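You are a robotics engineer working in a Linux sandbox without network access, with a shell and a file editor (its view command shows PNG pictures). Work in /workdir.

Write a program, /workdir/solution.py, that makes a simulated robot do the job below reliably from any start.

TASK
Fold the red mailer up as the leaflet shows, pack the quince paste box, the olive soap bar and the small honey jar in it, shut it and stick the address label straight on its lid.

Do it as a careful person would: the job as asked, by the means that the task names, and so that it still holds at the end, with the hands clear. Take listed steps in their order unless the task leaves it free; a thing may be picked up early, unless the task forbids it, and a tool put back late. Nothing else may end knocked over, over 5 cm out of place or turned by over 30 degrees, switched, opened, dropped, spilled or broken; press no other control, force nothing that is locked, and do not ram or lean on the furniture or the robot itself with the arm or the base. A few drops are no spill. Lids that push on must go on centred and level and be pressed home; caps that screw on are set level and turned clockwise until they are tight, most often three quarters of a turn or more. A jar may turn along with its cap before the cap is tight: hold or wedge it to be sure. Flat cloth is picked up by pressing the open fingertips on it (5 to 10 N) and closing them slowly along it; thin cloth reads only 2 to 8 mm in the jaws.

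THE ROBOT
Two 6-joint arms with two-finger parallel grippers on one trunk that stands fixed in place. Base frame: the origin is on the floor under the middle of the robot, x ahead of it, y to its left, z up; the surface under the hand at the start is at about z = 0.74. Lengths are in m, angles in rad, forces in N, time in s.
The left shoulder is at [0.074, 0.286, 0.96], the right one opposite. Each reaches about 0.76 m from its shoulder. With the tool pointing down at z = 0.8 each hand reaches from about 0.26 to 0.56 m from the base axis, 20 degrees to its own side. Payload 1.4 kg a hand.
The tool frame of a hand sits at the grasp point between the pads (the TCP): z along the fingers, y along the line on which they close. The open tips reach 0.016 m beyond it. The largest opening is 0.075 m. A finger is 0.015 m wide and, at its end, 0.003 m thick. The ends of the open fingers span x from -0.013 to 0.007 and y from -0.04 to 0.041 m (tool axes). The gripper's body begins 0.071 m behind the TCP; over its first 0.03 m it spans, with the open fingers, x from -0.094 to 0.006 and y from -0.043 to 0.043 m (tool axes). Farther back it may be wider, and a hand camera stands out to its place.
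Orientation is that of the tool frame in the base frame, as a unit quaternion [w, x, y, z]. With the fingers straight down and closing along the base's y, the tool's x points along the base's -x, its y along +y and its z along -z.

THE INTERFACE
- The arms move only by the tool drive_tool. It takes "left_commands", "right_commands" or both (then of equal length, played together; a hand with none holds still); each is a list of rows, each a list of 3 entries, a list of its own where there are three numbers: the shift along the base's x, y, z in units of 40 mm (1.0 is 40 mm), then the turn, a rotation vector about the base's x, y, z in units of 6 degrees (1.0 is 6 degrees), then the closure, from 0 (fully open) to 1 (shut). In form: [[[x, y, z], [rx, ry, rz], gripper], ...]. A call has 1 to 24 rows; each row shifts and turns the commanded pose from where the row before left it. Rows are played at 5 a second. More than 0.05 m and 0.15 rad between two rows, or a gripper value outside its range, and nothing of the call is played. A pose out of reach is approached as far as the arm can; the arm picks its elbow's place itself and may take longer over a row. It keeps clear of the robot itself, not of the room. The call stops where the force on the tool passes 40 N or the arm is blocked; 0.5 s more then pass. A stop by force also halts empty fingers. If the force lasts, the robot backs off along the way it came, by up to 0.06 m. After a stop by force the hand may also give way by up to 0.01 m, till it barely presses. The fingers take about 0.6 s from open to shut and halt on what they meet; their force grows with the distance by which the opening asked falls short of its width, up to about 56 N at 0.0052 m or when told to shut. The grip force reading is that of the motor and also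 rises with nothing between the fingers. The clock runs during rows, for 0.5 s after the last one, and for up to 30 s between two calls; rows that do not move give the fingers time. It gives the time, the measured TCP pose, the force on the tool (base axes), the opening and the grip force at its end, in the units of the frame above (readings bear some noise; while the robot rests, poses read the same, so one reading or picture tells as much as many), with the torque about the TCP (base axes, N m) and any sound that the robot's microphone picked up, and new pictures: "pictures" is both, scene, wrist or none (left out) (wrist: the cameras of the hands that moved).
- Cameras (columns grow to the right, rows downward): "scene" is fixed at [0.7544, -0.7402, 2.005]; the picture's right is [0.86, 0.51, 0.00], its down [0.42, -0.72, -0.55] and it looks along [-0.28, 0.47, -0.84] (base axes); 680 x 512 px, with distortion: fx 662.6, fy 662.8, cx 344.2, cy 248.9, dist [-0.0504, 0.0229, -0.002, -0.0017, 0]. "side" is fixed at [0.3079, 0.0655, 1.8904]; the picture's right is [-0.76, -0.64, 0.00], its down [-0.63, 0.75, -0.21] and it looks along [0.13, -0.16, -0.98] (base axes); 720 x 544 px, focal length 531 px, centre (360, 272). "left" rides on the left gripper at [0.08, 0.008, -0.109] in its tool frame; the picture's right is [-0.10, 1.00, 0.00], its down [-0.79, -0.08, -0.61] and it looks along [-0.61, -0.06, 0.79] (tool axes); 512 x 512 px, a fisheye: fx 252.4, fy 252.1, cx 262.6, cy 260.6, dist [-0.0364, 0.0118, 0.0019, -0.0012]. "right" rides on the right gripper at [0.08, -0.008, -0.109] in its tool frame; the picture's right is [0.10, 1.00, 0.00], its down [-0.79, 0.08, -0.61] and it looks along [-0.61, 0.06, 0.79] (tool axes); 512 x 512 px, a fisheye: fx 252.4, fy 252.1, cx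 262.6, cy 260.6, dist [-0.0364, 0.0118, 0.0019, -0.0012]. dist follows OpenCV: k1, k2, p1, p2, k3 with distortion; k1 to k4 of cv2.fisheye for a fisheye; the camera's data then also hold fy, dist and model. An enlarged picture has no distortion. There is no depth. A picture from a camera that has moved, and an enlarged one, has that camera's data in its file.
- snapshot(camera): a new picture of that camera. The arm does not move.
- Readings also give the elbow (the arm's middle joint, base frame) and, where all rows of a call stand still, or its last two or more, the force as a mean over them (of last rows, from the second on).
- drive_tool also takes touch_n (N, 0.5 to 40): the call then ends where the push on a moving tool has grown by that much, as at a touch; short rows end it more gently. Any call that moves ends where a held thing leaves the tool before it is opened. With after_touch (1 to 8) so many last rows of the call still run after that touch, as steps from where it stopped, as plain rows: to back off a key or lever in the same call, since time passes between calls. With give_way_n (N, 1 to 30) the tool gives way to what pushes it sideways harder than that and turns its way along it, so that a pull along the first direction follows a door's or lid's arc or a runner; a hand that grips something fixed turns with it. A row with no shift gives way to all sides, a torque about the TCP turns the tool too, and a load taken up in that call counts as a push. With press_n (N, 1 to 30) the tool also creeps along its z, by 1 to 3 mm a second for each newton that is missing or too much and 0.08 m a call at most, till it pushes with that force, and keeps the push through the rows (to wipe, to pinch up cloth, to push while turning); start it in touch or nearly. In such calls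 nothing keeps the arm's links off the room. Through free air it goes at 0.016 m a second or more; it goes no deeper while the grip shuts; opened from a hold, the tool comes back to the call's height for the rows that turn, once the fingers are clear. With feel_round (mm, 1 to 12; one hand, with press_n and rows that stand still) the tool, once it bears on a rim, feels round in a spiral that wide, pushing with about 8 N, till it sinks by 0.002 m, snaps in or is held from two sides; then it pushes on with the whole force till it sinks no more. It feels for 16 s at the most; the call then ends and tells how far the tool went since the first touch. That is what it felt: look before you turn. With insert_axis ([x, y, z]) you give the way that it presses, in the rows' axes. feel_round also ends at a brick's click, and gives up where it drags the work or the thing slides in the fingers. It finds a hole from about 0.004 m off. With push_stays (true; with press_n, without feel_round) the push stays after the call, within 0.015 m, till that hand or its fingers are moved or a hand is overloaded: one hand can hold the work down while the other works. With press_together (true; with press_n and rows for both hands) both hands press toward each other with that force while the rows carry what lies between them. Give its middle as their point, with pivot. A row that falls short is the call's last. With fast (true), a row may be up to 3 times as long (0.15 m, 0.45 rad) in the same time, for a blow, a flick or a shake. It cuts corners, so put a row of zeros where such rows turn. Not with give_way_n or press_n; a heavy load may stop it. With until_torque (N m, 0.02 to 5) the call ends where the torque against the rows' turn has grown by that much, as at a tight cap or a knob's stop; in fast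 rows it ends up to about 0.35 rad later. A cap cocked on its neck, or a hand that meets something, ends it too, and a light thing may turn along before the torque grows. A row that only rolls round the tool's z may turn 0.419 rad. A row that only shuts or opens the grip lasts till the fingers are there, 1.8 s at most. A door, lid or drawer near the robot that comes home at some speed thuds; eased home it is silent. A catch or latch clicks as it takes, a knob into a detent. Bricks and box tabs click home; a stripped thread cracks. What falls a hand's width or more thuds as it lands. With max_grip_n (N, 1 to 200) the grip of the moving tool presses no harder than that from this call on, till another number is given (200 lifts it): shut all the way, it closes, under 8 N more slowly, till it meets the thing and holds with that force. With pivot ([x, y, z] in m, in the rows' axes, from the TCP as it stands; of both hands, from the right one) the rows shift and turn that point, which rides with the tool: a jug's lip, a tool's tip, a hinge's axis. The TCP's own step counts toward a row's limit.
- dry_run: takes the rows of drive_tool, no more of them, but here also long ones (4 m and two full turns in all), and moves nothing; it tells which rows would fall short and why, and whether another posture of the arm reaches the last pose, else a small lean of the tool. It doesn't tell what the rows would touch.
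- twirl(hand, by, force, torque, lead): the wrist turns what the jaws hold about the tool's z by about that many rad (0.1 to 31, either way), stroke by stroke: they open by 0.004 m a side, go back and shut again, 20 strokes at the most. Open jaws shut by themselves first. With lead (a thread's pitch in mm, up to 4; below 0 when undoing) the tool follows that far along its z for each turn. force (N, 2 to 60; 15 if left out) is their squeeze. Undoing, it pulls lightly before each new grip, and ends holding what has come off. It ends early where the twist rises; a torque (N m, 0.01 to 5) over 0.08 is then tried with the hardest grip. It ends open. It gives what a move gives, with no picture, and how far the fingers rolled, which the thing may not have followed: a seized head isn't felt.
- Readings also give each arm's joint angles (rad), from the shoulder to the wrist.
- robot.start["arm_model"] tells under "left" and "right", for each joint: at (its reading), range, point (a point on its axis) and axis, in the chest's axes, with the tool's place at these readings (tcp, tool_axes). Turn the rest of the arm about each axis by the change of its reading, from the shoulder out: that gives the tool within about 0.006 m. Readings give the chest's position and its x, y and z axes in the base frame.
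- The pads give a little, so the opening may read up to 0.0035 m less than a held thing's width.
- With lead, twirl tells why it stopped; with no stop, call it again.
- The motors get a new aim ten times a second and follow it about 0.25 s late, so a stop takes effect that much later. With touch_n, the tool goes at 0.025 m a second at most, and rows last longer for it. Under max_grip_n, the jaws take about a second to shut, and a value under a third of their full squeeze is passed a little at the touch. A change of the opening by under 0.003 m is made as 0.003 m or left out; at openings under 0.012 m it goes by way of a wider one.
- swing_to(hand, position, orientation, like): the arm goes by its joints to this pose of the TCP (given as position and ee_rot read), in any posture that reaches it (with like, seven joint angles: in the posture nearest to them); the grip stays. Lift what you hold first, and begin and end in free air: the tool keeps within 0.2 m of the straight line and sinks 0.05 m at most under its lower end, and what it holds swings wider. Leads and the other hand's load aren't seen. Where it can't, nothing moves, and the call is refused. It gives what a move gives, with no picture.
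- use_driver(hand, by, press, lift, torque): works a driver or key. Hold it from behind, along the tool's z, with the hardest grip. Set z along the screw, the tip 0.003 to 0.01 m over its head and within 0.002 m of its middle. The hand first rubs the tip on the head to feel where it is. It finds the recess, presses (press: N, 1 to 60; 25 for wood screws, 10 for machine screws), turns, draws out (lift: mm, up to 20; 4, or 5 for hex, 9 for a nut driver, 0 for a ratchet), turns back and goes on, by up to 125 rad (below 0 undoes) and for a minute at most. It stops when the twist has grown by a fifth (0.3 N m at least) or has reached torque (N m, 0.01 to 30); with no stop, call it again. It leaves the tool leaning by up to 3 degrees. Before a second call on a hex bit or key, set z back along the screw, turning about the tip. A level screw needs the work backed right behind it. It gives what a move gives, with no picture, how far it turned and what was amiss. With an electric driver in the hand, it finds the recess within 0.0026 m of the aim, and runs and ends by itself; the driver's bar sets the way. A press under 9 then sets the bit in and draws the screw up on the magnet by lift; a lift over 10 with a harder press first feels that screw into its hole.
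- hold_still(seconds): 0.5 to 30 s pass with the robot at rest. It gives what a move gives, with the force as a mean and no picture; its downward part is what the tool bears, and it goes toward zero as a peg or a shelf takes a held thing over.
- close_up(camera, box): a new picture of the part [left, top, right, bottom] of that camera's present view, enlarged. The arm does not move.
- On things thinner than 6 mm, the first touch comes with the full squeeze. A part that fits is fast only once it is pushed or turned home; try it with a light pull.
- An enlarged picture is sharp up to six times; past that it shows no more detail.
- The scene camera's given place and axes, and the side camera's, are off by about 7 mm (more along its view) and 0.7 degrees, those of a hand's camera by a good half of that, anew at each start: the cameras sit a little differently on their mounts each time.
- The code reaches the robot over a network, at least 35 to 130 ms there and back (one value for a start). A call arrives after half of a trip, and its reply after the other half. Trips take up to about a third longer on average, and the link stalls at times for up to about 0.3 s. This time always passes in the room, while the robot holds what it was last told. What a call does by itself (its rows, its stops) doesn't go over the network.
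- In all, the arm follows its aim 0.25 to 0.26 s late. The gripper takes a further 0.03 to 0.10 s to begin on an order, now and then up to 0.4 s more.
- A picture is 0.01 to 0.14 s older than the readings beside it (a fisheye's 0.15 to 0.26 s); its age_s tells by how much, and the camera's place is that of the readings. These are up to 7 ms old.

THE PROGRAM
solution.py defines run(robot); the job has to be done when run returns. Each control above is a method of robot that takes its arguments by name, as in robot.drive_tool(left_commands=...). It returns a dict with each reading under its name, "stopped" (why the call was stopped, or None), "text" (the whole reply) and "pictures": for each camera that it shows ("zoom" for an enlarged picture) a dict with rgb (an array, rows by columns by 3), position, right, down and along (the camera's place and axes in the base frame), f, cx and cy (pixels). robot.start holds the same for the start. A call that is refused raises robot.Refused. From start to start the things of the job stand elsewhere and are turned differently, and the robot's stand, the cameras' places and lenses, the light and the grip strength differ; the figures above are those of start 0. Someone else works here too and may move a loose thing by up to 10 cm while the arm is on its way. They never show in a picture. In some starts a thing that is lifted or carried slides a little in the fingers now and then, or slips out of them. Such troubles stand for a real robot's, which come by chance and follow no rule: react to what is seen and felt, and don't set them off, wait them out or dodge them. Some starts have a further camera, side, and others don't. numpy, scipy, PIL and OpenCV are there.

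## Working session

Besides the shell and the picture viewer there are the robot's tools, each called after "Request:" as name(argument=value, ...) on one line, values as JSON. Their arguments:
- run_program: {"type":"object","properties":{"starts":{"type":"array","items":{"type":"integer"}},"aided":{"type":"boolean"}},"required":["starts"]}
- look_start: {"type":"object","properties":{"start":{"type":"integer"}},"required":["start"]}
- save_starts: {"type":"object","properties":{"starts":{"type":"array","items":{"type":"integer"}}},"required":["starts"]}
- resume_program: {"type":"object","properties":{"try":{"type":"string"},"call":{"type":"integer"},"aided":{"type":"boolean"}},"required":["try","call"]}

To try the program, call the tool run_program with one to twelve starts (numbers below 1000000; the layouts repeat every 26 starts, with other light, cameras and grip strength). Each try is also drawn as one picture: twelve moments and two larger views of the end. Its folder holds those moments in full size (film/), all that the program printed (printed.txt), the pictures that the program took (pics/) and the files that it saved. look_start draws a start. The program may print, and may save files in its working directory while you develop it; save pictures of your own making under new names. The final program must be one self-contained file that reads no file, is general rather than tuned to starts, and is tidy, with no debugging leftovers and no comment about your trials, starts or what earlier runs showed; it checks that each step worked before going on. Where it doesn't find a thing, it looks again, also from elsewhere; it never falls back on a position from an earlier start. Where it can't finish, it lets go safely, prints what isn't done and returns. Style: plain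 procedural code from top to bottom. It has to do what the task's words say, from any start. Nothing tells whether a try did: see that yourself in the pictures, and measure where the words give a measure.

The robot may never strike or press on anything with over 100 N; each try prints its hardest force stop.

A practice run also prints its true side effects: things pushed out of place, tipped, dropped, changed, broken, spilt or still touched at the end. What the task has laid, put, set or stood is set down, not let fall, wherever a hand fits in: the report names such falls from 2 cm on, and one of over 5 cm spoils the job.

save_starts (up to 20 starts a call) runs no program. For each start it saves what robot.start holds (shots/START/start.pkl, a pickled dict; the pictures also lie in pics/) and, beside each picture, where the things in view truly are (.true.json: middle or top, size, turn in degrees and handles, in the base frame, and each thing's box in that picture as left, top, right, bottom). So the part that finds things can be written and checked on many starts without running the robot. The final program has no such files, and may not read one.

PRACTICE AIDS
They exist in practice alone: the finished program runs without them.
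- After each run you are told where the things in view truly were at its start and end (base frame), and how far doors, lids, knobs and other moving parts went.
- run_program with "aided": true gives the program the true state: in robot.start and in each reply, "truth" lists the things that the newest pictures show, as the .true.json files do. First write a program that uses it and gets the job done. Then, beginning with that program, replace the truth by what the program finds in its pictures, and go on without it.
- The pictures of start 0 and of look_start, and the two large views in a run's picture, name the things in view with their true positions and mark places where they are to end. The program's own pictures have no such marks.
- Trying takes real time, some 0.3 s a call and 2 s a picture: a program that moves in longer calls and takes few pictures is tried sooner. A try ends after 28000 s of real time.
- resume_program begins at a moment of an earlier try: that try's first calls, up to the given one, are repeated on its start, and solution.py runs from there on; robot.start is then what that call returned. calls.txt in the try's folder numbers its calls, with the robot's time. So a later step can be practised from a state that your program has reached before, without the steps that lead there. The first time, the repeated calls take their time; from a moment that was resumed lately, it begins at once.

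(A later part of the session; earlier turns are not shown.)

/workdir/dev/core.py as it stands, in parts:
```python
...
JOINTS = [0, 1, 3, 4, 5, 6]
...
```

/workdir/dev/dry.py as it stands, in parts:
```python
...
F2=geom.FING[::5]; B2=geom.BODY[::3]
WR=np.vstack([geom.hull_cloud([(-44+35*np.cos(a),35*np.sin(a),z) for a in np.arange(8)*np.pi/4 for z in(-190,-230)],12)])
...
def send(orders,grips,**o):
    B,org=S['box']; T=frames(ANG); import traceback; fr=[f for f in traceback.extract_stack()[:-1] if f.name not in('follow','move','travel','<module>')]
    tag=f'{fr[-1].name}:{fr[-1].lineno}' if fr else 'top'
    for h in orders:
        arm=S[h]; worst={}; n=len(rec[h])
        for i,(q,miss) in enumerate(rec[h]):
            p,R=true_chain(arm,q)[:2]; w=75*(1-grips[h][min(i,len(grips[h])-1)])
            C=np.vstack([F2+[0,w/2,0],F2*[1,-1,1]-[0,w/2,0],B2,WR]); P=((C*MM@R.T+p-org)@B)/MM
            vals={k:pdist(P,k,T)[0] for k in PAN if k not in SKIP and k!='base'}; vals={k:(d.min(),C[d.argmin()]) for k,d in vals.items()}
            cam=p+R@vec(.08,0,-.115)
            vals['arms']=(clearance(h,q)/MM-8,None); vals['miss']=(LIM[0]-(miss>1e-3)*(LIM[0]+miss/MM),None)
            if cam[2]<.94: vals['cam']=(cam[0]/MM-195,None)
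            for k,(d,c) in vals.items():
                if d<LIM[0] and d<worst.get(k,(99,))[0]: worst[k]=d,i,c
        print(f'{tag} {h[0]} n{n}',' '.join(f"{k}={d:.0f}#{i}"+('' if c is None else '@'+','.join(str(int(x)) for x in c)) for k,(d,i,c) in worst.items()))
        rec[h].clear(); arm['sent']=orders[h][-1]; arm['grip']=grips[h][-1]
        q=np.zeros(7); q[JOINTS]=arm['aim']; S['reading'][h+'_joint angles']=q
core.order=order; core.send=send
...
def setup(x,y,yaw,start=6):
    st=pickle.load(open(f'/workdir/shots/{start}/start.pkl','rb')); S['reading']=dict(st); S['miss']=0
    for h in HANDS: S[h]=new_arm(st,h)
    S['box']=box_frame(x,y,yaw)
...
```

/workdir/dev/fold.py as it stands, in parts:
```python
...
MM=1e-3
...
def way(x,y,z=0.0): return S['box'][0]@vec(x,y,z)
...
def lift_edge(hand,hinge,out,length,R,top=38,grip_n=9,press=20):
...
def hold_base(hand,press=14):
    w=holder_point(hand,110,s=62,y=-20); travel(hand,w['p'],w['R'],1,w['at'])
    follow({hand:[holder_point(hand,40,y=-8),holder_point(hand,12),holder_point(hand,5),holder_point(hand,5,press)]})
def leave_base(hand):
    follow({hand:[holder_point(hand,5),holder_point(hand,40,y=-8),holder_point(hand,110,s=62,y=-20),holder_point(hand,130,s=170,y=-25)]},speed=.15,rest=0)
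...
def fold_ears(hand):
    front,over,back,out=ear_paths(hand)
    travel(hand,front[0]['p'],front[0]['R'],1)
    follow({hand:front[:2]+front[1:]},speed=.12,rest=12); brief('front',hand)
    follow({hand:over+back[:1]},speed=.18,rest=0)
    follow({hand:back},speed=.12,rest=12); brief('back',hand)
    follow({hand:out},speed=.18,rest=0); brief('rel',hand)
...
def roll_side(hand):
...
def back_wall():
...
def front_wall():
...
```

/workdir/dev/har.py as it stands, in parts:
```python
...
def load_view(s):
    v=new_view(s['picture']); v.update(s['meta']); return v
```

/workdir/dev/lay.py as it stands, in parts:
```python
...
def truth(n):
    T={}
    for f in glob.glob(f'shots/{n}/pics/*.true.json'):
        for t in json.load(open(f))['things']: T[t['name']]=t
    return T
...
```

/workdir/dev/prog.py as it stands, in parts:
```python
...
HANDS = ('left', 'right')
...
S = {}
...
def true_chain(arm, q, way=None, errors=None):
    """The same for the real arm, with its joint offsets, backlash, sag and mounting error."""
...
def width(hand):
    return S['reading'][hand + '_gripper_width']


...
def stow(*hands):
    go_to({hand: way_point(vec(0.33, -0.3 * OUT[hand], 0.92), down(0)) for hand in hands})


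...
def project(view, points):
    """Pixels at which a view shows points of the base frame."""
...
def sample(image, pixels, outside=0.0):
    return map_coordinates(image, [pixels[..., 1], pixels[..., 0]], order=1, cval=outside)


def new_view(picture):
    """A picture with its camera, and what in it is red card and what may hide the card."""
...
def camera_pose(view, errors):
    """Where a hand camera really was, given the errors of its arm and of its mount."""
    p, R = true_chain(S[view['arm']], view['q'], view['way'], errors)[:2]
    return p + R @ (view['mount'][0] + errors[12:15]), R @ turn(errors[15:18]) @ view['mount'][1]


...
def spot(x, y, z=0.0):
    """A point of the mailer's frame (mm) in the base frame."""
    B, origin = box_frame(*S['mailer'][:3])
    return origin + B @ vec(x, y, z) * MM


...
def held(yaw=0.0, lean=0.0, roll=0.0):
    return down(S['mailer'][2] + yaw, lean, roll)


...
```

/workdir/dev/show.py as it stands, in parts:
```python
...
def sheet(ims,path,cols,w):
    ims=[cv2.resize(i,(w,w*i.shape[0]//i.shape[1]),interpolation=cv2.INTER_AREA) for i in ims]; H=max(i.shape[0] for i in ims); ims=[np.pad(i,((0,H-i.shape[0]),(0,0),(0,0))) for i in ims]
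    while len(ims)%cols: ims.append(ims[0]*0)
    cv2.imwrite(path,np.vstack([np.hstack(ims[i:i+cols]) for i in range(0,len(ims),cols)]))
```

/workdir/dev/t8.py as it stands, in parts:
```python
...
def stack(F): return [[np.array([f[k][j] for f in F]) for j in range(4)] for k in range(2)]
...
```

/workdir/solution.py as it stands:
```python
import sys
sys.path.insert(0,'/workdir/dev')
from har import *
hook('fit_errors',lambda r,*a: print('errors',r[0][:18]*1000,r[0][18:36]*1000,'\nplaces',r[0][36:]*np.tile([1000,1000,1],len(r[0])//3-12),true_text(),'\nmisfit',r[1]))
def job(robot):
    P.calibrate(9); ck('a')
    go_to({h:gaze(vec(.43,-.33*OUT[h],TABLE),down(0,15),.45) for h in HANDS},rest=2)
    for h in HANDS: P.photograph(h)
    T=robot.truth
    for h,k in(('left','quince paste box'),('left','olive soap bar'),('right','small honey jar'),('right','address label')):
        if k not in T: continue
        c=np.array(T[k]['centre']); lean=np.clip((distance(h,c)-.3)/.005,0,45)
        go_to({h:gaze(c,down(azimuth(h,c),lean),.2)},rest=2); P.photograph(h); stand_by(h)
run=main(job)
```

Request:
run_program(starts=[6,9,13,3], aided=true)

```text
start 6: the program ran to its end; ended at 133 s after 62 calls; force stops 0; side effects: none; picture: runs/076_start6/film.png
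truly, at the start (base frame, m): red mailer middle [0.38, -0.051, 0.741], turned -84.0 degrees; quince paste box middle [0.555, 0.309, 0.749], turned 170.0 degrees; red mailer inside top [0.384, -0.051, 0.743], turned -84.0 degrees; olive soap bar middle [0.338, 0.341, 0.749], turned 68.0 degrees; small honey jar middle [0.404, -0.472, 0.759], turned -104.0 degrees; address label middle [0.532, -0.446, 0.815], turned -114.0 degrees; red mailer left front ear middle [0.276, 0.062, 0.741], turned to -0.0 degrees (shut 90.0, open 0.0); red mailer right inner wall middle [0.4, -0.249, 0.741], turned to 0.0 degrees (shut 90.0, open 0.0); red mailer right wall top middle [0.397, -0.215, 0.741], turned to 0.0 degrees (shut 90.0, open 0.0); red mailer right outer wall middle [0.393, -0.18, 0.741], turned to 0.0 degrees (shut 90.0, open 0.0); red mailer right front ear middle [0.301, -0.182, 0.741], turned to -0.0 degrees (shut 90.0, open 0.0); red mailer left outer wall middle [0.367, 0.078, 0.741], turned to 0.0 degrees (shut 90.0, open 0.0); red mailer left wall top middle [0.363, 0.113, 0.741], turned to 0.0 degrees (shut 90.0, open 0.0); red mailer left inner wall middle [0.36, 0.147, 0.741], turned to 0.0 degrees (shut 90.0, open 0.0); red mailer front wall middle [0.288, -0.06, 0.741], turned to 0.0 degrees (shut 90.0, open 0.0); red mailer right back ear middle [0.484, -0.163, 0.741], turned to 0.0 degrees (shut 90.0, open 0.0)
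truly, at the end (base frame, m): red mailer middle [0.38, -0.051, 0.741], turned -84.0 degrees; quince paste box middle [0.555, 0.309, 0.749], turned 170.0 degrees; red mailer inside top [0.384, -0.051, 0.743], turned -84.0 degrees; olive soap bar middle [0.338, 0.341, 0.749], turned 68.0 degrees; small honey jar middle [0.404, -0.472, 0.759], turned -104.0 degrees; address label middle [0.532, -0.446, 0.815], turned -114.0 degrees; red mailer right inner wall middle [0.4, -0.249, 0.741], turned to 0.0 degrees (shut 90.0, open 0.0); red mailer right front ear middle [0.301, -0.182, 0.741], turned to -0.0 degrees (shut 90.0, open 0.0); red mailer right wall top middle [0.397, -0.215, 0.741], turned to 0.0 degrees (shut 90.0, open 0.0); red mailer right outer wall middle [0.393, -0.18, 0.741], turned to 0.0 degrees (shut 90.0, open 0.0); label feeder middle [0.569, -0.462, 0.777], turned -114.0 degrees; red mailer left inner wall middle [0.36, 0.147, 0.741], turned to 0.0 degrees (shut 90.0, open 0.0); red mailer left wall top middle [0.363, 0.113, 0.741], turned to 0.0 degrees (shut 90.0, open 0.0); red mailer right back ear middle [0.484, -0.163, 0.741], turned to 0.0 degrees (shut 90.0, open 0.0); red mailer left outer wall middle [0.367, 0.078, 0.741], turned to 0.0 degrees (shut 90.0, open 0.0); red mailer left front ear middle [0.276, 0.062, 0.741], turned to -0.0 degrees (shut 90.0, open 0.0)
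truly, parts that move: red mailer left front ear turns from 90 (shut) to 0 (open) degrees: -0 at the start, -0 to -0 on the way, -0 at the end; red mailer right inner wall turns from 90 (shut) to 0 (open) degrees: 0 at the start, 0 to 0 on the way, 0 at the end; red mailer right wall top turns from 90 (shut) to 0 (open) degrees: 0 at the start, 0 to 0 on the way, 0 at the end; red mailer right outer wall turns from 90 (shut) to 0 (open) degrees: 0 at the start, 0 to 0 on the way, 0 at the end; red mailer right front ear turns from 90 (shut) to 0 (open) degrees: -0 at the start, -0 to -0 on the way, -0 at the end; red mailer left outer wall turns from 90 (shut) to 0 (open) degrees: 0 at the start, 0 to 0 on the way, 0 at the end; red mailer left wall top turns from 90 (shut) to 0 (open) degrees: 0 at the start, 0 to 0 on the way, 0 at the end; red mailer left inner wall turns from 90 (shut) to 0 (open) degrees: 0 at the start, 0 to 0 on the way, 0 at the end
errors [ -3.6  30.3  -1.8  53.4 -38.   40.4   5.3 -31.5  15.    9.7   4.2  -1.8   2.5  -4.3   5.5  -7.7   0.1   0.8] [  2.6   5.7  -1.2 -59.  -11.3  36.4  -8.3 -10.1  10.6  -9.7  -4.2   1.9  -3.8  -4.9   3.    4.4  -4.    2.4] 
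places [380.6 -48.  276.8] [380 -51 -84]  
misfit [0.8 1.4 1.6 0.7 0.9 1.1 0.6 0.8 1.  0.7 1.  0.7 0.7 0.9 0.8 0.7 1.  0.3]
== ck a call 47 t=103.6 real=94
== ck z call 62 t=133.1 real=116

start 9: the program ran to its end; ended at 118 s after 57 calls; force stops 0; side effects: none; picture: runs/076_start9/film.png
truly, at the start (base frame, m): red mailer middle [0.554, -0.001, 0.741], turned 65.0 degrees; quince paste box middle [0.501, 0.35, 0.749], turned 169.0 degrees; red mailer inside top [0.55, 0.0, 0.743], turned 65.0 degrees; olive soap bar middle [0.68, 0.29, 0.749], turned 136.0 degrees; small honey jar middle [0.423, -0.263, 0.759], turned 22.0 degrees; address label middle [0.667, -0.373, 0.815], turned -55.0 degrees; red mailer left lid wing middle [0.339, -0.021, 0.741], turned to 0.0 degrees (shut 90.0, open 0.0); red mailer left back ear middle [0.418, -0.072, 0.741], turned to 0.0 degrees (shut 90.0, open 0.0); red mailer left inner wall middle [0.468, -0.181, 0.741], turned to 0.0 degrees (shut 90.0, open 0.0); red mailer left wall top middle [0.483, -0.15, 0.741], turned to 0.0 degrees (shut 90.0, open 0.0); red mailer left outer wall middle [0.498, -0.119, 0.741], turned to 0.0 degrees (shut 90.0, open 0.0); red mailer lid middle [0.387, 0.078, 0.741], turned to -0.0 degrees (shut 90.0, open 0.0); red mailer back wall middle [0.469, 0.039, 0.741], turned to -0.0 degrees (shut 90.0, open 0.0); red mailer tuck flap middle [0.308, 0.116, 0.741], turned to -0.0 degrees (shut 90.0, open 0.0); red mailer left front ear middle [0.584, -0.151, 0.741], turned to -0.0 degrees (shut 90.0, open 0.0); red mailer right lid wing middle [0.434, 0.178, 0.741], turned to 0.0 degrees (shut 90.0, open 0.0)
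truly, at the end (base frame, m): red mailer middle [0.554, -0.001, 0.741], turned 65.0 degrees; quince paste box middle [0.501, 0.35, 0.749], turned 169.0 degrees; red mailer inside top [0.55, 0.0, 0.743], turned 65.0 degrees; olive soap bar middle [0.68, 0.29, 0.749], turned 136.0 degrees; small honey jar middle [0.423, -0.263, 0.759], turned 22.0 degrees; address label middle [0.667, -0.373, 0.815], turned -55.0 degrees; red mailer right lid wing middle [0.434, 0.178, 0.741], turned to 0.0 degrees (shut 90.0, open 0.0); red mailer left inner wall middle [0.468, -0.181, 0.741], turned to 0.0 degrees (shut 90.0, open 0.0); red mailer tuck flap middle [0.308, 0.116, 0.741], turned to -0.0 degrees (shut 90.0, open 0.0); red mailer left wall top middle [0.483, -0.15, 0.741], turned to 0.0 degrees (shut 90.0, open 0.0); red mailer lid middle [0.387, 0.078, 0.741], turned to -0.0 degrees (shut 90.0, open 0.0); red mailer right back ear middle [0.523, 0.149, 0.741], turned to 0.0 degrees (shut 90.0, open 0.0); red mailer left outer wall middle [0.498, -0.119, 0.741], turned to 0.0 degrees (shut 90.0, open 0.0); red mailer left back ear middle [0.418, -0.072, 0.741], turned to 0.0 degrees (shut 90.0, open 0.0)
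truly, parts that move: red mailer left lid wing turns from 90 (shut) to 0 (open) degrees: 0 at the start, 0 to 0 on the way, 0 at the end; red mailer left back ear turns from 90 (shut) to 0 (open) degrees: 0 at the start, 0 to 0 on the way, 0 at the end; red mailer left inner wall turns from 90 (shut) to 0 (open) degrees: 0 at the start, 0 to 0 on the way, 0 at the end; red mailer left wall top turns from 90 (shut) to 0 (open) degrees: 0 at the start, 0 to 0 on the way, 0 at the end; red mailer left outer wall turns from 90 (shut) to 0 (open) degrees: 0 at the start, 0 to 0 on the way, 0 at the end; red mailer lid turns from 90 (shut) to 0 (open) degrees: -0 at the start, -0 to -0 on the way, -0 at the end; red mailer back wall turns from 90 (shut) to 0 (open) degrees: -0 at the start, -0 to -0 on the way, -0 at the end; red mailer tuck flap turns from 90 (shut) to 0 (open) degrees: -0 at the start, -0 to -0 on the way, -0 at the end
errors [  1.1   2.5   2.4  12.1   6.8  32.5  -2.  -11.   -4.6  -1.7   2.6  -2.   -5.1   3.4  11.2   2.1  -1.8  -2. ] [  0.   20.2   6.   18.6  -1.   37.9  -2.8 -26.1   0.1   1.7  -2.6  -0.4   1.8   0.2   1.2   0.1   6.    0.6] 
places [547.4  -2.1  64.5] [554 -1 65]  
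misfit [0.5 0.9 0.5 0.5 0.7 0.3 0.8 0.5 0.4 0.6 0.7 0.9 0.5 0.9 0.4 0.6 0.4 0.7]
== ck a call 42 t=84.3 real=83
== ck z call 57 t=117.5 real=108

start 13: the program ran to its end; ended at 115 s after 56 calls; force stops 0; side effects: none; picture: runs/076_start13/film.png
truly, at the start (base frame, m): red mailer middle [0.396, 0.207, 0.741], turned -169.0 degrees; quince paste box middle [0.275, 0.379, 0.749], turned 42.0 degrees; red mailer inside top [0.397, 0.203, 0.743], turned -169.0 degrees; olive soap bar middle [0.437, 0.433, 0.749], turned -71.0 degrees; small honey jar middle [0.336, -0.226, 0.759], turned 153.0 degrees; address label middle [0.469, -0.307, 0.815], turned -66.0 degrees; red mailer right lid wing middle [0.323, 0.004, 0.741], turned to 0.0 degrees (shut 90.0, open 0.0); red mailer right front ear middle [0.259, 0.274, 0.741], turned to -0.0 degrees (shut 90.0, open 0.0); red mailer right outer wall middle [0.269, 0.182, 0.741], turned to 0.0 degrees (shut 90.0, open 0.0); red mailer front wall middle [0.379, 0.298, 0.741], turned to 0.0 degrees (shut 90.0, open 0.0); red mailer right back ear middle [0.293, 0.094, 0.741], turned to 0.0 degrees (shut 90.0, open 0.0); red mailer right wall top middle [0.234, 0.176, 0.741], turned to 0.0 degrees (shut 90.0, open 0.0); red mailer right inner wall middle [0.201, 0.169, 0.741], turned to 0.0 degrees (shut 90.0, open 0.0); red mailer back wall middle [0.414, 0.116, 0.741], turned to -0.0 degrees (shut 90.0, open 0.0); red mailer lid middle [0.431, 0.026, 0.741], turned to -0.0 degrees (shut 90.0, open 0.0); red mailer tuck flap middle [0.448, -0.06, 0.741], turned to -0.0 degrees (shut 90.0, open 0.0)
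truly, at the end (base frame, m): red mailer middle [0.396, 0.207, 0.741], turned -169.0 degrees; quince paste box middle [0.275, 0.379, 0.749], turned 42.0 degrees; red mailer inside top [0.397, 0.203, 0.743], turned -169.0 degrees; olive soap bar middle [0.437, 0.433, 0.749], turned -71.0 degrees; small honey jar middle [0.336, -0.226, 0.759], turned 153.0 degrees; address label middle [0.469, -0.307, 0.815], turned -66.0 degrees; red mailer right front ear middle [0.259, 0.274, 0.741], turned to -0.0 degrees (shut 90.0, open 0.0); red mailer front wall middle [0.379, 0.298, 0.741], turned to 0.0 degrees (shut 90.0, open 0.0); red mailer right outer wall middle [0.269, 0.182, 0.741], turned to 0.0 degrees (shut 90.0, open 0.0); red mailer right wall top middle [0.234, 0.176, 0.741], turned to 0.0 degrees (shut 90.0, open 0.0); label feeder middle [0.506, -0.29, 0.777], turned -66.0 degrees; red mailer left front ear middle [0.499, 0.32, 0.741], turned to -0.0 degrees (shut 90.0, open 0.0); red mailer right inner wall middle [0.201, 0.169, 0.741], turned to 0.0 degrees (shut 90.0, open 0.0); red mailer left outer wall middle [0.524, 0.232, 0.741], turned to 0.0 degrees (shut 90.0, open 0.0); red mailer right back ear middle [0.293, 0.094, 0.741], turned to 0.0 degrees (shut 90.0, open 0.0); red mailer back wall middle [0.414, 0.116, 0.741], turned to -0.0 degrees (shut 90.0, open 0.0)
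truly, parts that move: red mailer right lid wing turns from 90 (shut) to 0 (open) degrees: 0 at the start, 0 to 0 on the way, 0 at the end; red mailer right front ear turns from 90 (shut) to 0 (open) degrees: -0 at the start, -0 to -0 on the way, -0 at the end; red mailer right outer wall turns from 90 (shut) to 0 (open) degrees: 0 at the start, 0 to 0 on the way, 0 at the end; red mailer front wall turns from 90 (shut) to 0 (open) degrees: 0 at the start, 0 to 0 on the way, 0 at the end; red mailer right back ear turns from 90 (shut) to 0 (open) degrees: 0 at the start, 0 to 0 on the way, 0 at the end; red mailer right wall top turns from 90 (shut) to 0 (open) degrees: 0 at the start, 0 to 0 on the way, 0 at the end; red mailer right inner wall turns from 90 (shut) to 0 (open) degrees: 0 at the start, 0 to 0 on the way, 0 at the end; red mailer back wall turns from 90 (shut) to 0 (open) degrees: -0 at the start, -0 to -0 on the way, -0 at the end
errors [ -1.9  13.6  -1.8  12.5 -22.8  -6.5   2.3 -13.5   7.8   3.    1.8   0.4  -7.9   0.3  11.4   0.5 -12.9  -0.1] [ -0.1  16.2 -11.4  -3.4  -2.2   5.3   2.9 -11.7  -0.5  -3.   -1.8  -0.7  -3.4  -5.2   3.2  -1.   -7.1   1.9] 
places [396.3 208.8 190.9] [396 207 -169]  
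misfit [0.7 0.9 0.5 0.8 0.7 0.3 0.4 0.8 1.  0.8 0.3 0.5 0.5 0.6 0.5 0.5 1.2 0.9]
== ck a call 41 t=86.3 real=84
== ck z call 56 t=115.0 real=106

start 3: the program ran to its end; ended at 109 s after 57 calls; force stops 0; side effects: none; picture: runs/076_start3/film.png
truly, at the start (base frame, m): red mailer middle [0.332, 0.036, 0.741], turned -80.0 degrees; quince paste box middle [0.263, 0.446, 0.749], turned 131.0 degrees; red mailer inside top [0.336, 0.036, 0.743], turned -80.0 degrees; olive soap bar middle [0.359, 0.36, 0.749], turned -65.0 degrees; small honey jar middle [0.247, -0.275, 0.759], turned -104.0 degrees; address label middle [0.333, -0.383, 0.815], turned -110.0 degrees; red mailer right wall top middle [0.359, -0.127, 0.741], turned to 0.0 degrees (shut 90.0, open 0.0); red mailer left outer wall middle [0.31, 0.164, 0.741], turned to 0.0 degrees (shut 90.0, open 0.0); red mailer left back ear middle [0.402, 0.172, 0.741], turned to 0.0 degrees (shut 90.0, open 0.0); red mailer right outer wall middle [0.353, -0.092, 0.741], turned to 0.0 degrees (shut 90.0, open 0.0); red mailer left wall top middle [0.305, 0.198, 0.741], turned to 0.0 degrees (shut 90.0, open 0.0); red mailer right front ear middle [0.262, -0.1, 0.741], turned to -0.0 degrees (shut 90.0, open 0.0); red mailer right inner wall middle [0.365, -0.161, 0.741], turned to 0.0 degrees (shut 90.0, open 0.0); red mailer left inner wall middle [0.299, 0.232, 0.741], turned to 0.0 degrees (shut 90.0, open 0.0); red mailer left front ear middle [0.221, 0.141, 0.741], turned to -0.0 degrees (shut 90.0, open 0.0); red mailer right back ear middle [0.443, -0.07, 0.741], turned to 0.0 degrees (shut 90.0, open 0.0)
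truly, at the end (base frame, m): red mailer middle [0.332, 0.036, 0.741], turned -80.0 degrees; quince paste box middle [0.263, 0.446, 0.749], turned 131.0 degrees; red mailer inside top [0.336, 0.036, 0.743], turned -80.0 degrees; olive soap bar middle [0.359, 0.36, 0.749], turned -65.0 degrees; small honey jar middle [0.247, -0.275, 0.759], turned -104.0 degrees; address label middle [0.333, -0.383, 0.815], turned -110.0 degrees; label feeder middle [0.372, -0.396, 0.777], turned -110.0 degrees; red mailer left inner wall middle [0.299, 0.232, 0.741], turned to 0.0 degrees (shut 90.0, open 0.0); red mailer left wall top middle [0.305, 0.198, 0.741], turned to 0.0 degrees (shut 90.0, open 0.0); red mailer left outer wall middle [0.31, 0.164, 0.741], turned to 0.0 degrees (shut 90.0, open 0.0); red mailer right inner wall middle [0.365, -0.161, 0.741], turned to 0.0 degrees (shut 90.0, open 0.0); red mailer left back ear middle [0.402, 0.172, 0.741], turned to 0.0 degrees (shut 90.0, open 0.0); red mailer left front ear middle [0.221, 0.141, 0.741], turned to -0.0 degrees (shut 90.0, open 0.0); red mailer right wall top middle [0.359, -0.127, 0.741], turned to 0.0 degrees (shut 90.0, open 0.0); red mailer right front ear middle [0.262, -0.1, 0.741], turned to -0.0 degrees (shut 90.0, open 0.0); red mailer right outer wall middle [0.353, -0.092, 0.741], turned to 0.0 degrees (shut 90.0, open 0.0)
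truly, parts that move: red mailer right wall top turns from 90 (shut) to 0 (open) degrees: 0 at the start, 0 to 0 on the way, 0 at the end; red mailer left outer wall turns from 90 (shut) to 0 (open) degrees: 0 at the start, 0 to 0 on the way, 0 at the end; red mailer left back ear turns from 90 (shut) to 0 (open) degrees: 0 at the start, 0 to 0 on the way, 0 at the end; red mailer right outer wall turns from 90 (shut) to 0 (open) degrees: 0 at the start, 0 to 0 on the way, 0 at the end; red mailer left wall top turns from 90 (shut) to 0 (open) degrees: 0 at the start, 0 to 0 on the way, 0 at the end; red mailer right front ear turns from 90 (shut) to 0 (open) degrees: -0 at the start, -0 to -0 on the way, -0 at the end; red mailer right inner wall turns from 90 (shut) to 0 (open) degrees: 0 at the start, 0 to 0 on the way, 0 at the end; red mailer left inner wall turns from 90 (shut) to 0 (open) degrees: 0 at the start, 0 to 0 on the way, 0 at the end
errors [  2.9  15.8   8.1  -8.6   2.2 -29.1   1.8 -23.4 -11.6  -4.7  -1.2   1.1   1.1  -2.5   1.6  -0.9  -1.2   1.5] [ -0.1  12.2   8.2  64.3  32.7 -70.4 -10.1 -22.9  -0.4   4.7   1.2  -3.1   4.6  -2.6  -1.9   4.3   1.6  -0.4] 
places [323.3  31.6 278.8] [332 36 -80]  
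misfit [0.8 0.6 0.6 0.6 0.9 1.4 0.4 1.1 0.6 0.6 1.  0.5 0.5 0.5 0.7 0.4 0.6 0.9]
== ck a call 42 t=81.5 real=82
== ck z call 57 t=108.6 real=103
```

```bash
cd /workdir; python3 - <<'E'
import sys,pickle; sys.path.insert(0,'dev')
from har import *; from show import *
ims=[];big=[]
for n in (6,9,13,3):
    L=pickle.load(open(f'runs/076_start{n}/shots.pkl','rb'))[-6:]
    big+=[s['picture']['rgb'][:,:,::-1] for s in L[:2]]
    for s,k in zip(L[2:],('quince paste box','olive soap bar','small honey jar','address label')):
        v=load_view(s); u=project(v,np.array(s['truth'][k]['centre'])); ims.append(cv2.resize(cv2.getRectSubPix(s['picture']['rgb'][:,:,::-1].copy(),(170,170) if 'label' in k else (130,130),tuple(u)),(300,300),interpolation=cv2.INTER_CUBIC))
sheet(ims,'pics/m.png',4,280); sheet(big,'pics/m2.png',4,360)
E
```

```text
(no output)
```

View /workdir/pics/m.png

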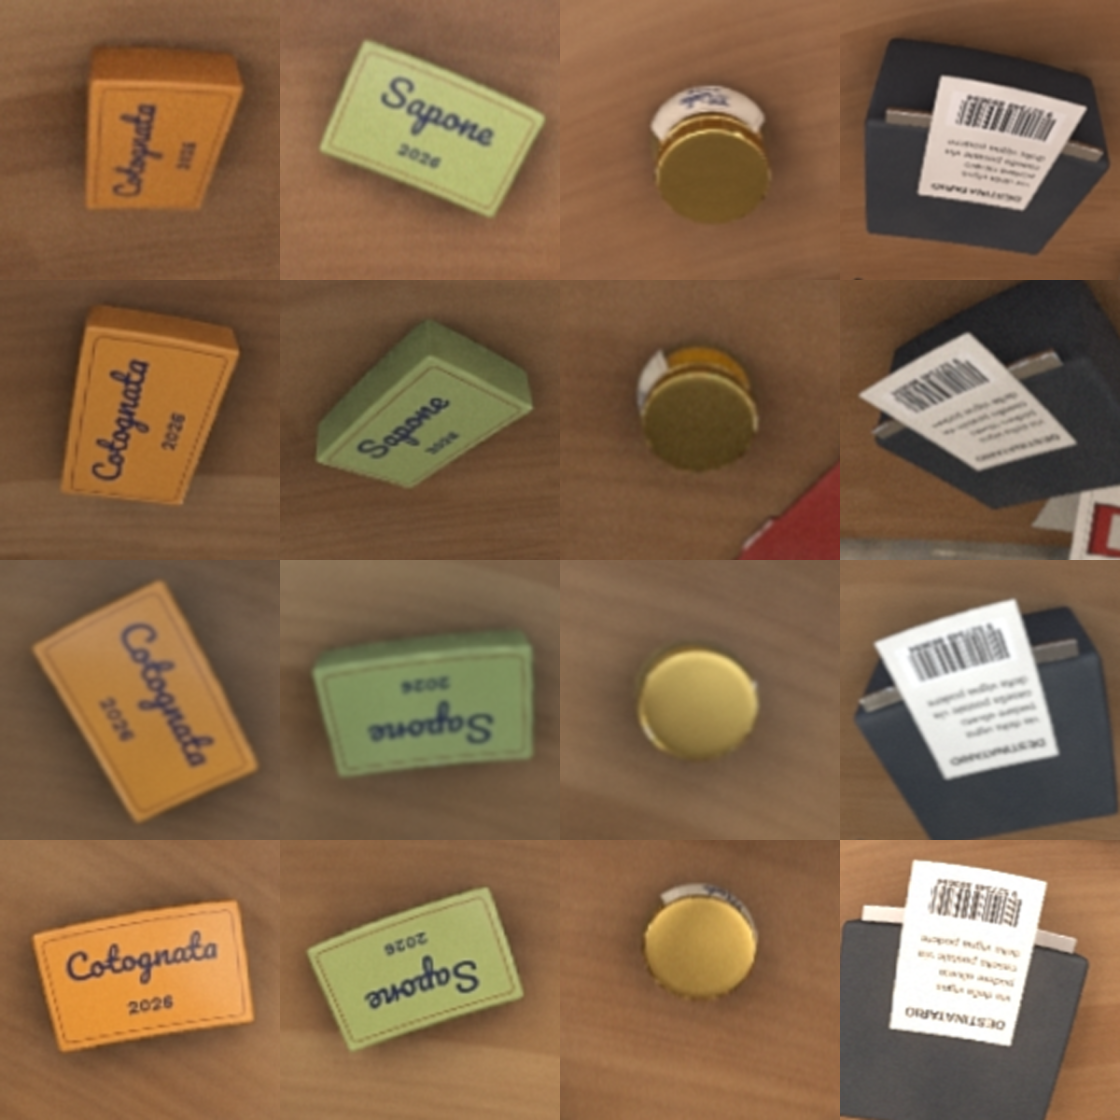

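View /workdir/pics/m2.png

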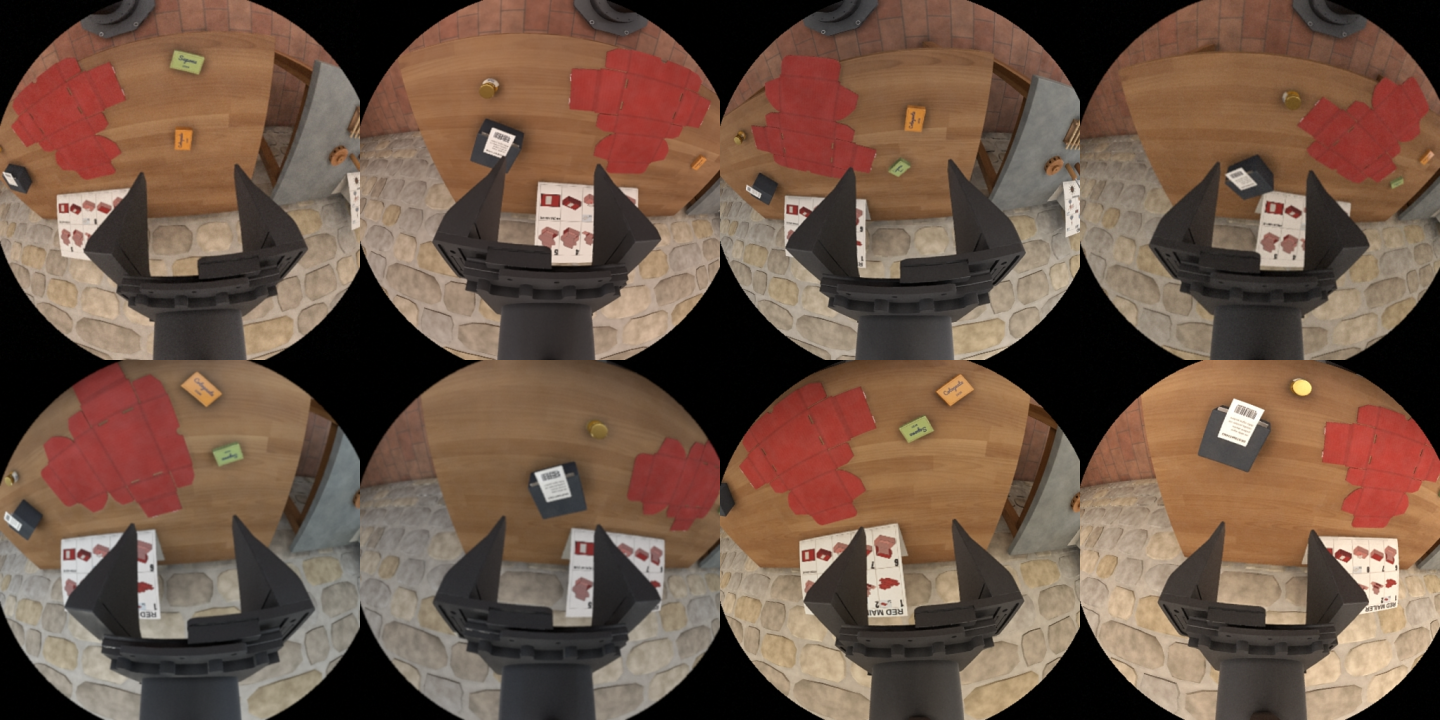

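```bash
cd /workdir; python3 - <<'E'
import sys,pickle; sys.path.insert(0,'dev')
from har import *; from show import *; from lay import truth
K=('quince paste box','olive soap bar','small honey jar'); D={k:[] for k in K+('table','wood')}
def chroma(rgb): l=np.log(rgb+6); return np.stack([l[...,0]-l[...,1],l[...,1]-l[...,2]],-1)
def add(v,T,g=np.zeros(3)):
    c=chroma(v['rgb']); G=np.stack(np.meshgrid(np.arange(.35,.68,.02),np.arange(-.5,.5,.02),[.74]),-1).reshape(-1,3); U=project(v,G)
    ok=(sample(v['hand'],U,1)<.5)&(sample(v['red'],U)<.13); W=np.stack([sample(c[...,i],U[ok]) for i in(0,1)],-1); w=np.median(W,0); D['wood'].append(w); D['table']+=list((W-w)[::5])
    for k in K:
        if k not in T: continue
        t=T[k]; p=np.array(t['centre'])+g; p[2]=.778 if 'jar' in k else .758
        U=project(v,p+np.random.uniform(-1,1,(60,3))*[.011,.011,0])
        if sample(v['hand'],project(v,p+.05*np.random.uniform(-1,1,(30,3))*[1,1,0]),1).mean()>.15 or np.linalg.norm(p-v['p'])>.55: continue
        D[k].append(np.median(np.stack([sample(c[...,i],U) for i in(0,1)],-1),0)-w)
for n in (6,9,13,3):
    L=pickle.load(open(f'runs/076_start{n}/shots.pkl','rb')); C=pickle.load(open(f'runs/076_start{n}/ck_z.pkl','rb')); S.update(C)
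    for s in L[1:]:
        v=load_view(s); v['p'],v['R']=camera_pose(v,S[v['arm']]['errors']); add(v,truth(n),np.r_[S['mailer'][:2]-truth(n)['red mailer']['centre'][:2],0])
for k,d in D.items(): print(k,len(d),(np.percentile(d,[0,2,10,50,90,98,100],axis=0).T*100).round().astype(int).tolist())
W=[]
for n in range(20):
    st=pickle.load(open(f'shots/{n}/start.pkl','rb')); D['wood']=[]
    for h in HANDS: add(new_view(st['pictures'][h]),{})
    W+=D['wood']
print((np.array(W).T*100).round().astype(int))
E
```

```text
quince paste box 28 [[-11, -11, -9, 7, 9, 11, 11], [-27, -25, -22, 19, 28, 32, 36]]
olive soap bar 20 [[-37, -37, -36, -35, -35, -34, -34], [-30, -28, -19, 0, 4, 5, 6]]
small honey jar 21 [[-26, -26, -26, -9, -5, -4, -4], [-6, -6, 2, 25, 33, 36, 37]]
table 7022 [[-37, -22, -3, 0, 3, 11, 27], [-39, -17, -4, 0, 3, 9, 72]]
wood 97 [[23, 23, 24, 33, 35, 36, 36], [28, 29, 30, 35, 41, 42, 42]]
[[31 36 23  6 27 29 32 34 30 30 27 32 32 34 33 30 30 28 31 32 24 22 31 31 26 27 23 25 27 29 29 27 25 23 28 29 27 31 34 29]
 [36 38 35 26 33 34 41 41 34 32 37 39 36 35 37 35 36 33 34 37 32 31 33 33 37 35 29 31 37 37 32 29 32 28 38 39 37 40 38 35]]
```

View /workdir/pics/lay.png

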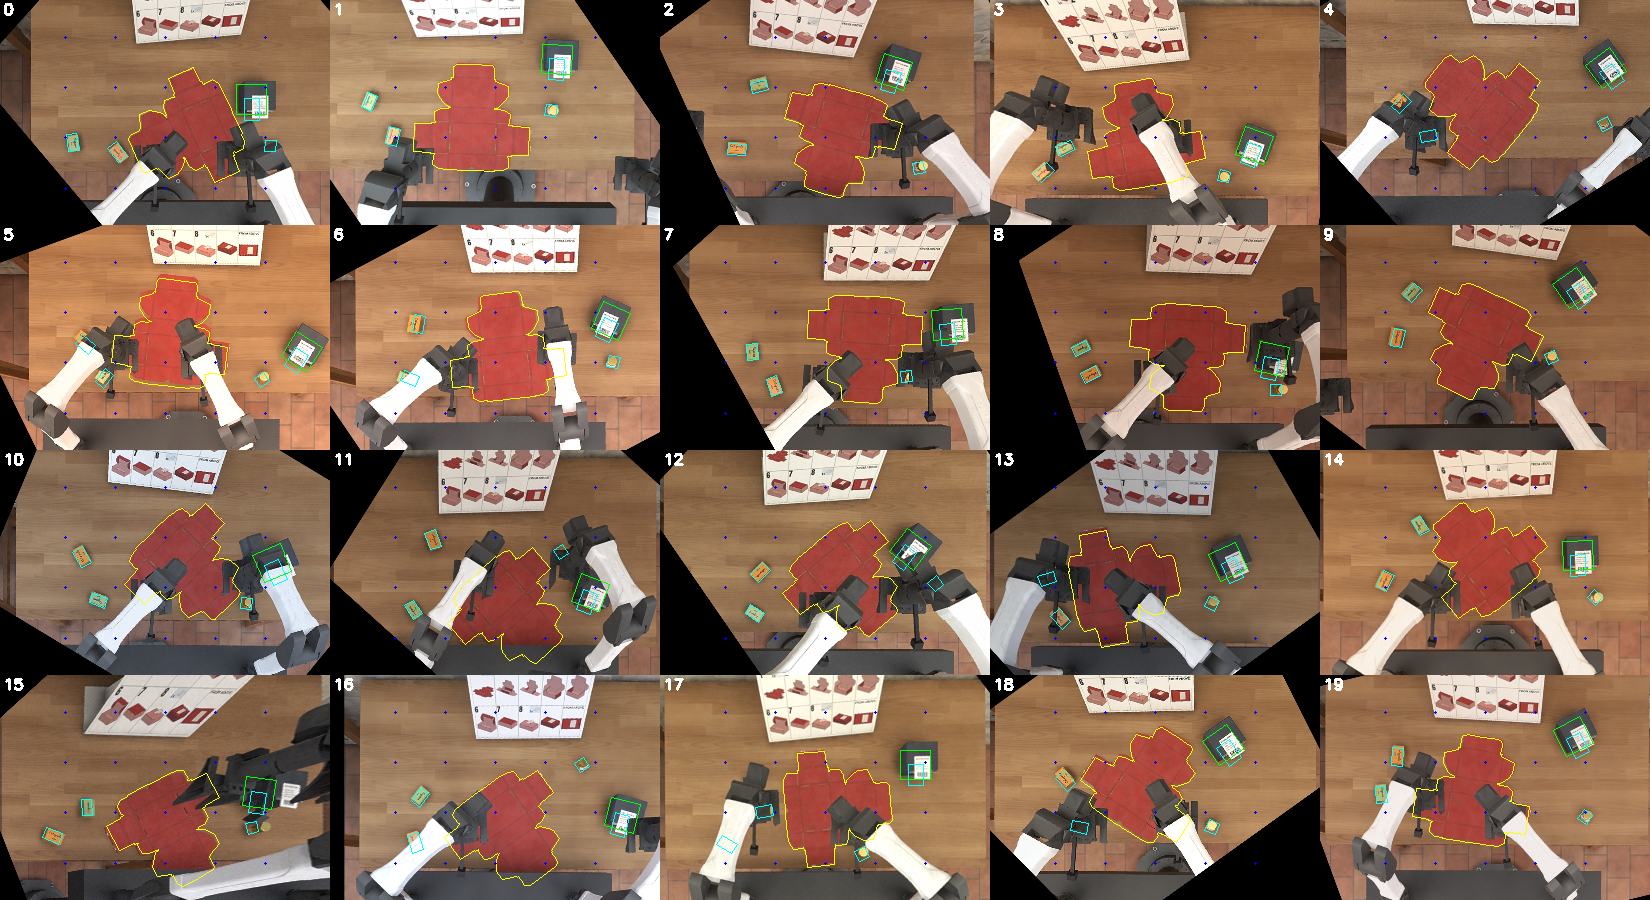

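```bash
cd /workdir/dev; cat > d10.py <<'E'
import dry, core, fold, shut, geom, cv2
from dry import *
from shut import *
shut.brief=lambda *a:None; shut.settle=lambda *a:None
M={}; cur=[None]; worst={}
def send(orders,grips,**o):
    B,org=S['box']; G=M.setdefault(cur[0],np.full((100,100),999.))
    for h in orders:
        arm=S[h]
        for i,(q,miss) in enumerate(rec[h]):
            p,R=true_chain(arm,q)[:2]; w=75*(1-grips[h][min(i,len(grips[h])-1)])
            C=np.vstack([F2+[0,w/2,0],F2*[1,-1,1]-[0,w/2,0],B2,WR]); P=((C*MM@R.T+p-org)@B)/MM
            ij=np.clip((P[:,:2]/10+50).round().astype(int),0,99); np.minimum.at(G,(ij[:,1],ij[:,0]),P[:,2])
        rec[h].clear(); arm['sent']=orders[h][-1]; arm['grip']=grips[h][-1]
        q=np.zeros(7); q[JOINTS]=arm['aim']; S['reading'][h+'_joint angles']=q; S['reading'][h+'_gripper_width']=0
core.send=send
setup(.40,.02,0); cur[0]='x'; stow(*HANDS); cur[0]='S'
lift_edge('left',spot(0,244.3),way(0,1),.0557,held(0,0)); stow('left'); lift_edge('right',spot(25,-61.5),way(0,-1),.063,held(0,0)); back_wall(); front_wall()
setup(.465,.06,-90); cur[0]='x'; stow(*HANDS)
for name,f in(('sides',lift_sides),('ears',lambda:(hold_base('left'),fold_ears('right'),leave_base('left'))),('wall',lambda:(hold_base('left'),roll_side('right')))):
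    cur[0]=name; f(); cur[0]='x'; stow(*HANDS)
ims=[]
for k in('S','sides','ears','wall'):
    G=M[k]; im=np.full((100,100,3),255,np.uint8)
    for lim,c in((95,(200,255,200)),(85,(0,200,0)),(48,(0,200,255)),(28,(0,0,255))): im[G<lim]=c
    im=cv2.resize(im[::-1],None,fx=4,fy=4,interpolation=cv2.INTER_NEAREST)
    for v in range(2,400,40): cv2.line(im,(v,0),(v,400),(150,150,150),1); cv2.line(im,(0,v-4),(400,v-4),(150,150,150),1)
    cv2.circle(im,(202,198),4,(255,0,0),-1); cv2.putText(im,k,(5,20),0,.7,(0,0,0),2); ims.append(im)
cv2.imwrite('../pics/m.png',np.hstack(ims))
E
grep -h "lift_edge" ../runs/027_start6/solution.py ../runs/049_start6/solution.py; sed -n 1,30p ../runs/050_start6/solution.py;  sed -n 4,30p ../runs/051_start6/solution.py; sed -n 4,30p ../runs/056_start6/solution.py; sed -n 4,30p ../runs/058_start6/solution.py; sed -n 4,30p ../runs/059_start6/solution.py;  sed -n 4,30p ../runs/060_start6/solution.py; python3 d10.py
```

```text
    lift_edge('right',spot(-30,-61.5),way(0,-1),.063,held(0,22)); true_box()
    lift_edge('left',spot(0,244.3),way(0,1),.0557,held(0)); true_box()
import sys
sys.path.insert(0,'/workdir/dev')
from fold import *
@main
def run(robot):
    begin(robot,'/workdir/runs/049_start6/ck_c.pkl'); true_box()
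    front_wall(); ck('d')
    carry(.465,.03,-90); lift_sides(); ck('e')
    hold_base('right'); true_box(); fold_ears('left'); leave_base('right')
    hold_base('left',press=20); true_box(); fold_ears('right'); true_box()
    ck('f')
    hand='right'; roll_side(hand)
    ck('g')
    follow({hand:[fork(hand,91,28,9,25,4,(-4,0))]},speed=.05,rest=3); brief('pinch',hand)
    move(hand,grip=1,rest=4); brief('full',hand)
    follow({hand:[fork(hand,91,33,0,25,0,(0,-20))]},speed=.05,rest=3); brief('down',hand)
    follow({hand:[way_point(grip=1)]},rest=4,max_grip_n=14); brief('light',hand)
    follow({hand:[fork(hand,91,30,0,25,0,(0,0))]},speed=.05,rest=1,max_grip_n=200)
    follow({hand:[way_point(grip=closure(25))]},rest=4,pictures='wrist'); brief('open',hand)
@main
def run(robot):
    begin(robot,'/workdir/runs/050_start6/ck_e.pkl'); true_box()
    hold_base('right',press=20); true_box(); fold_ears('left'); leave_base('right'); true_box()
    hold_base('left',press=20); true_box(); fold_ears('right'); true_box()
    hand='right'; seat_ears(hand); true_box(); ck('f')
    roll_side(hand)
    ck('g')
    follow({hand:[fork(hand,91,28,9,25,4,(-4,0))]},speed=.05,rest=3); brief('pinch',hand)
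    move(hand,grip=1,rest=4); brief('full',hand)
    follow({hand:[fork(hand,91,33,0,25,0,(0,-20))]},speed=.05,rest=3); brief('down',hand)
    follow({hand:[way_point(grip=1)]},rest=4,max_grip_n=14); brief('light',hand)
    follow({hand:[fork(hand,91,30,0,25,0,(0,0))]},speed=.05,rest=1,max_grip_n=200)
    follow({hand:[way_point(grip=closure(25))]},rest=4,pictures='wrist'); brief('open',hand)
@main
def run(robot):
    begin(robot,'/workdir/runs/055_start6/ck_z.pkl'); true_box()
    hand='right'
    R=mirrored(hand,0,25,0); P=lambda z,push=0,g=None: way_point(at_side(hand,93,0,z),R,g,-push*Z,corner(25))
    follow({hand:[P(20),P(85)]},speed=.1,rest=0); follow({hand:[P(80,0,1)]},rest=3); brief('over',hand); ck('h')
    for f in(0,5,10,15,20,28):
        follow({hand:[P(67,f)]},speed=.05,rest=3); brief(f'press {f}',hand)
    follow({hand:[P(67),P(90)]},speed=.1,rest=3); brief('off',hand)
    follow({'left':[holder_point('left',5),holder_point('left',40,y=-8)]},speed=.15,rest=10); brief('free',hand)
@main
def run(robot):
    begin(robot,'/workdir/runs/056_start6/ck_z.pkl'); true_box()
    travel('right',at_side('right',200,-25,130),mirrored('right',0,20,10),1)
    leave_base('left'); hold_base('right',press=20); true_box()
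    roll_side('left'); ck('h'); lock_side('left'); ck('i')
    travel('left',at_side('left',200,-25,130),mirrored('left',0,20,10),1)
    leave_base('right'); stow(*HANDS); true_box(); ck('j')
    S['robot'].snapshot(camera='scene')
@main
def run(robot):
    begin(robot,'/workdir/runs/058_start6/ck_h.pkl'); true_box()
    lock_side('left'); ck('i')
    travel('left',at_side('left',200,-25,130),mirrored('left',0,20,10),1)
    leave_base('right'); stow(*HANDS); true_box(); ck('j')
    S['robot'].hold_still(seconds=5); print(angles())
    S['robot'].snapshot(camera='scene')
@main
def run(robot):
    begin(robot,'/workdir/runs/059_start6/ck_j.pkl'); true_box()
    carry(.41,.03,-90); true_box(); print(angles()); ck('k')
    pack('quince paste box',(.555,.309),170); true_box(); pack('olive soap bar',(.338,.341),68); true_box(); pack('small honey jar',(.404,-.472),0); true_box()
    for k in SLOTS:
        t=S['robot'].truth[k]; B,o=S['box']; print(k,B.T@(np.array(t['centre'])-o)*1000,t['yaw'],t['tilt'])
    ck('l')
    travel('right',spot(0,-30,230),held(90,0),0); S['robot'].snapshot(camera='right'); stow('right')
  bend 160 160 
  bend 164 164 
  bend 165 165 
  bend 166 166 
  bend 166 166 
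  bend 166 166 
  bend 164 164 
  bend 168 168 
  bend 169 169 
  bend 170 170 
  bend 170 170 
  bend 170 170 
```

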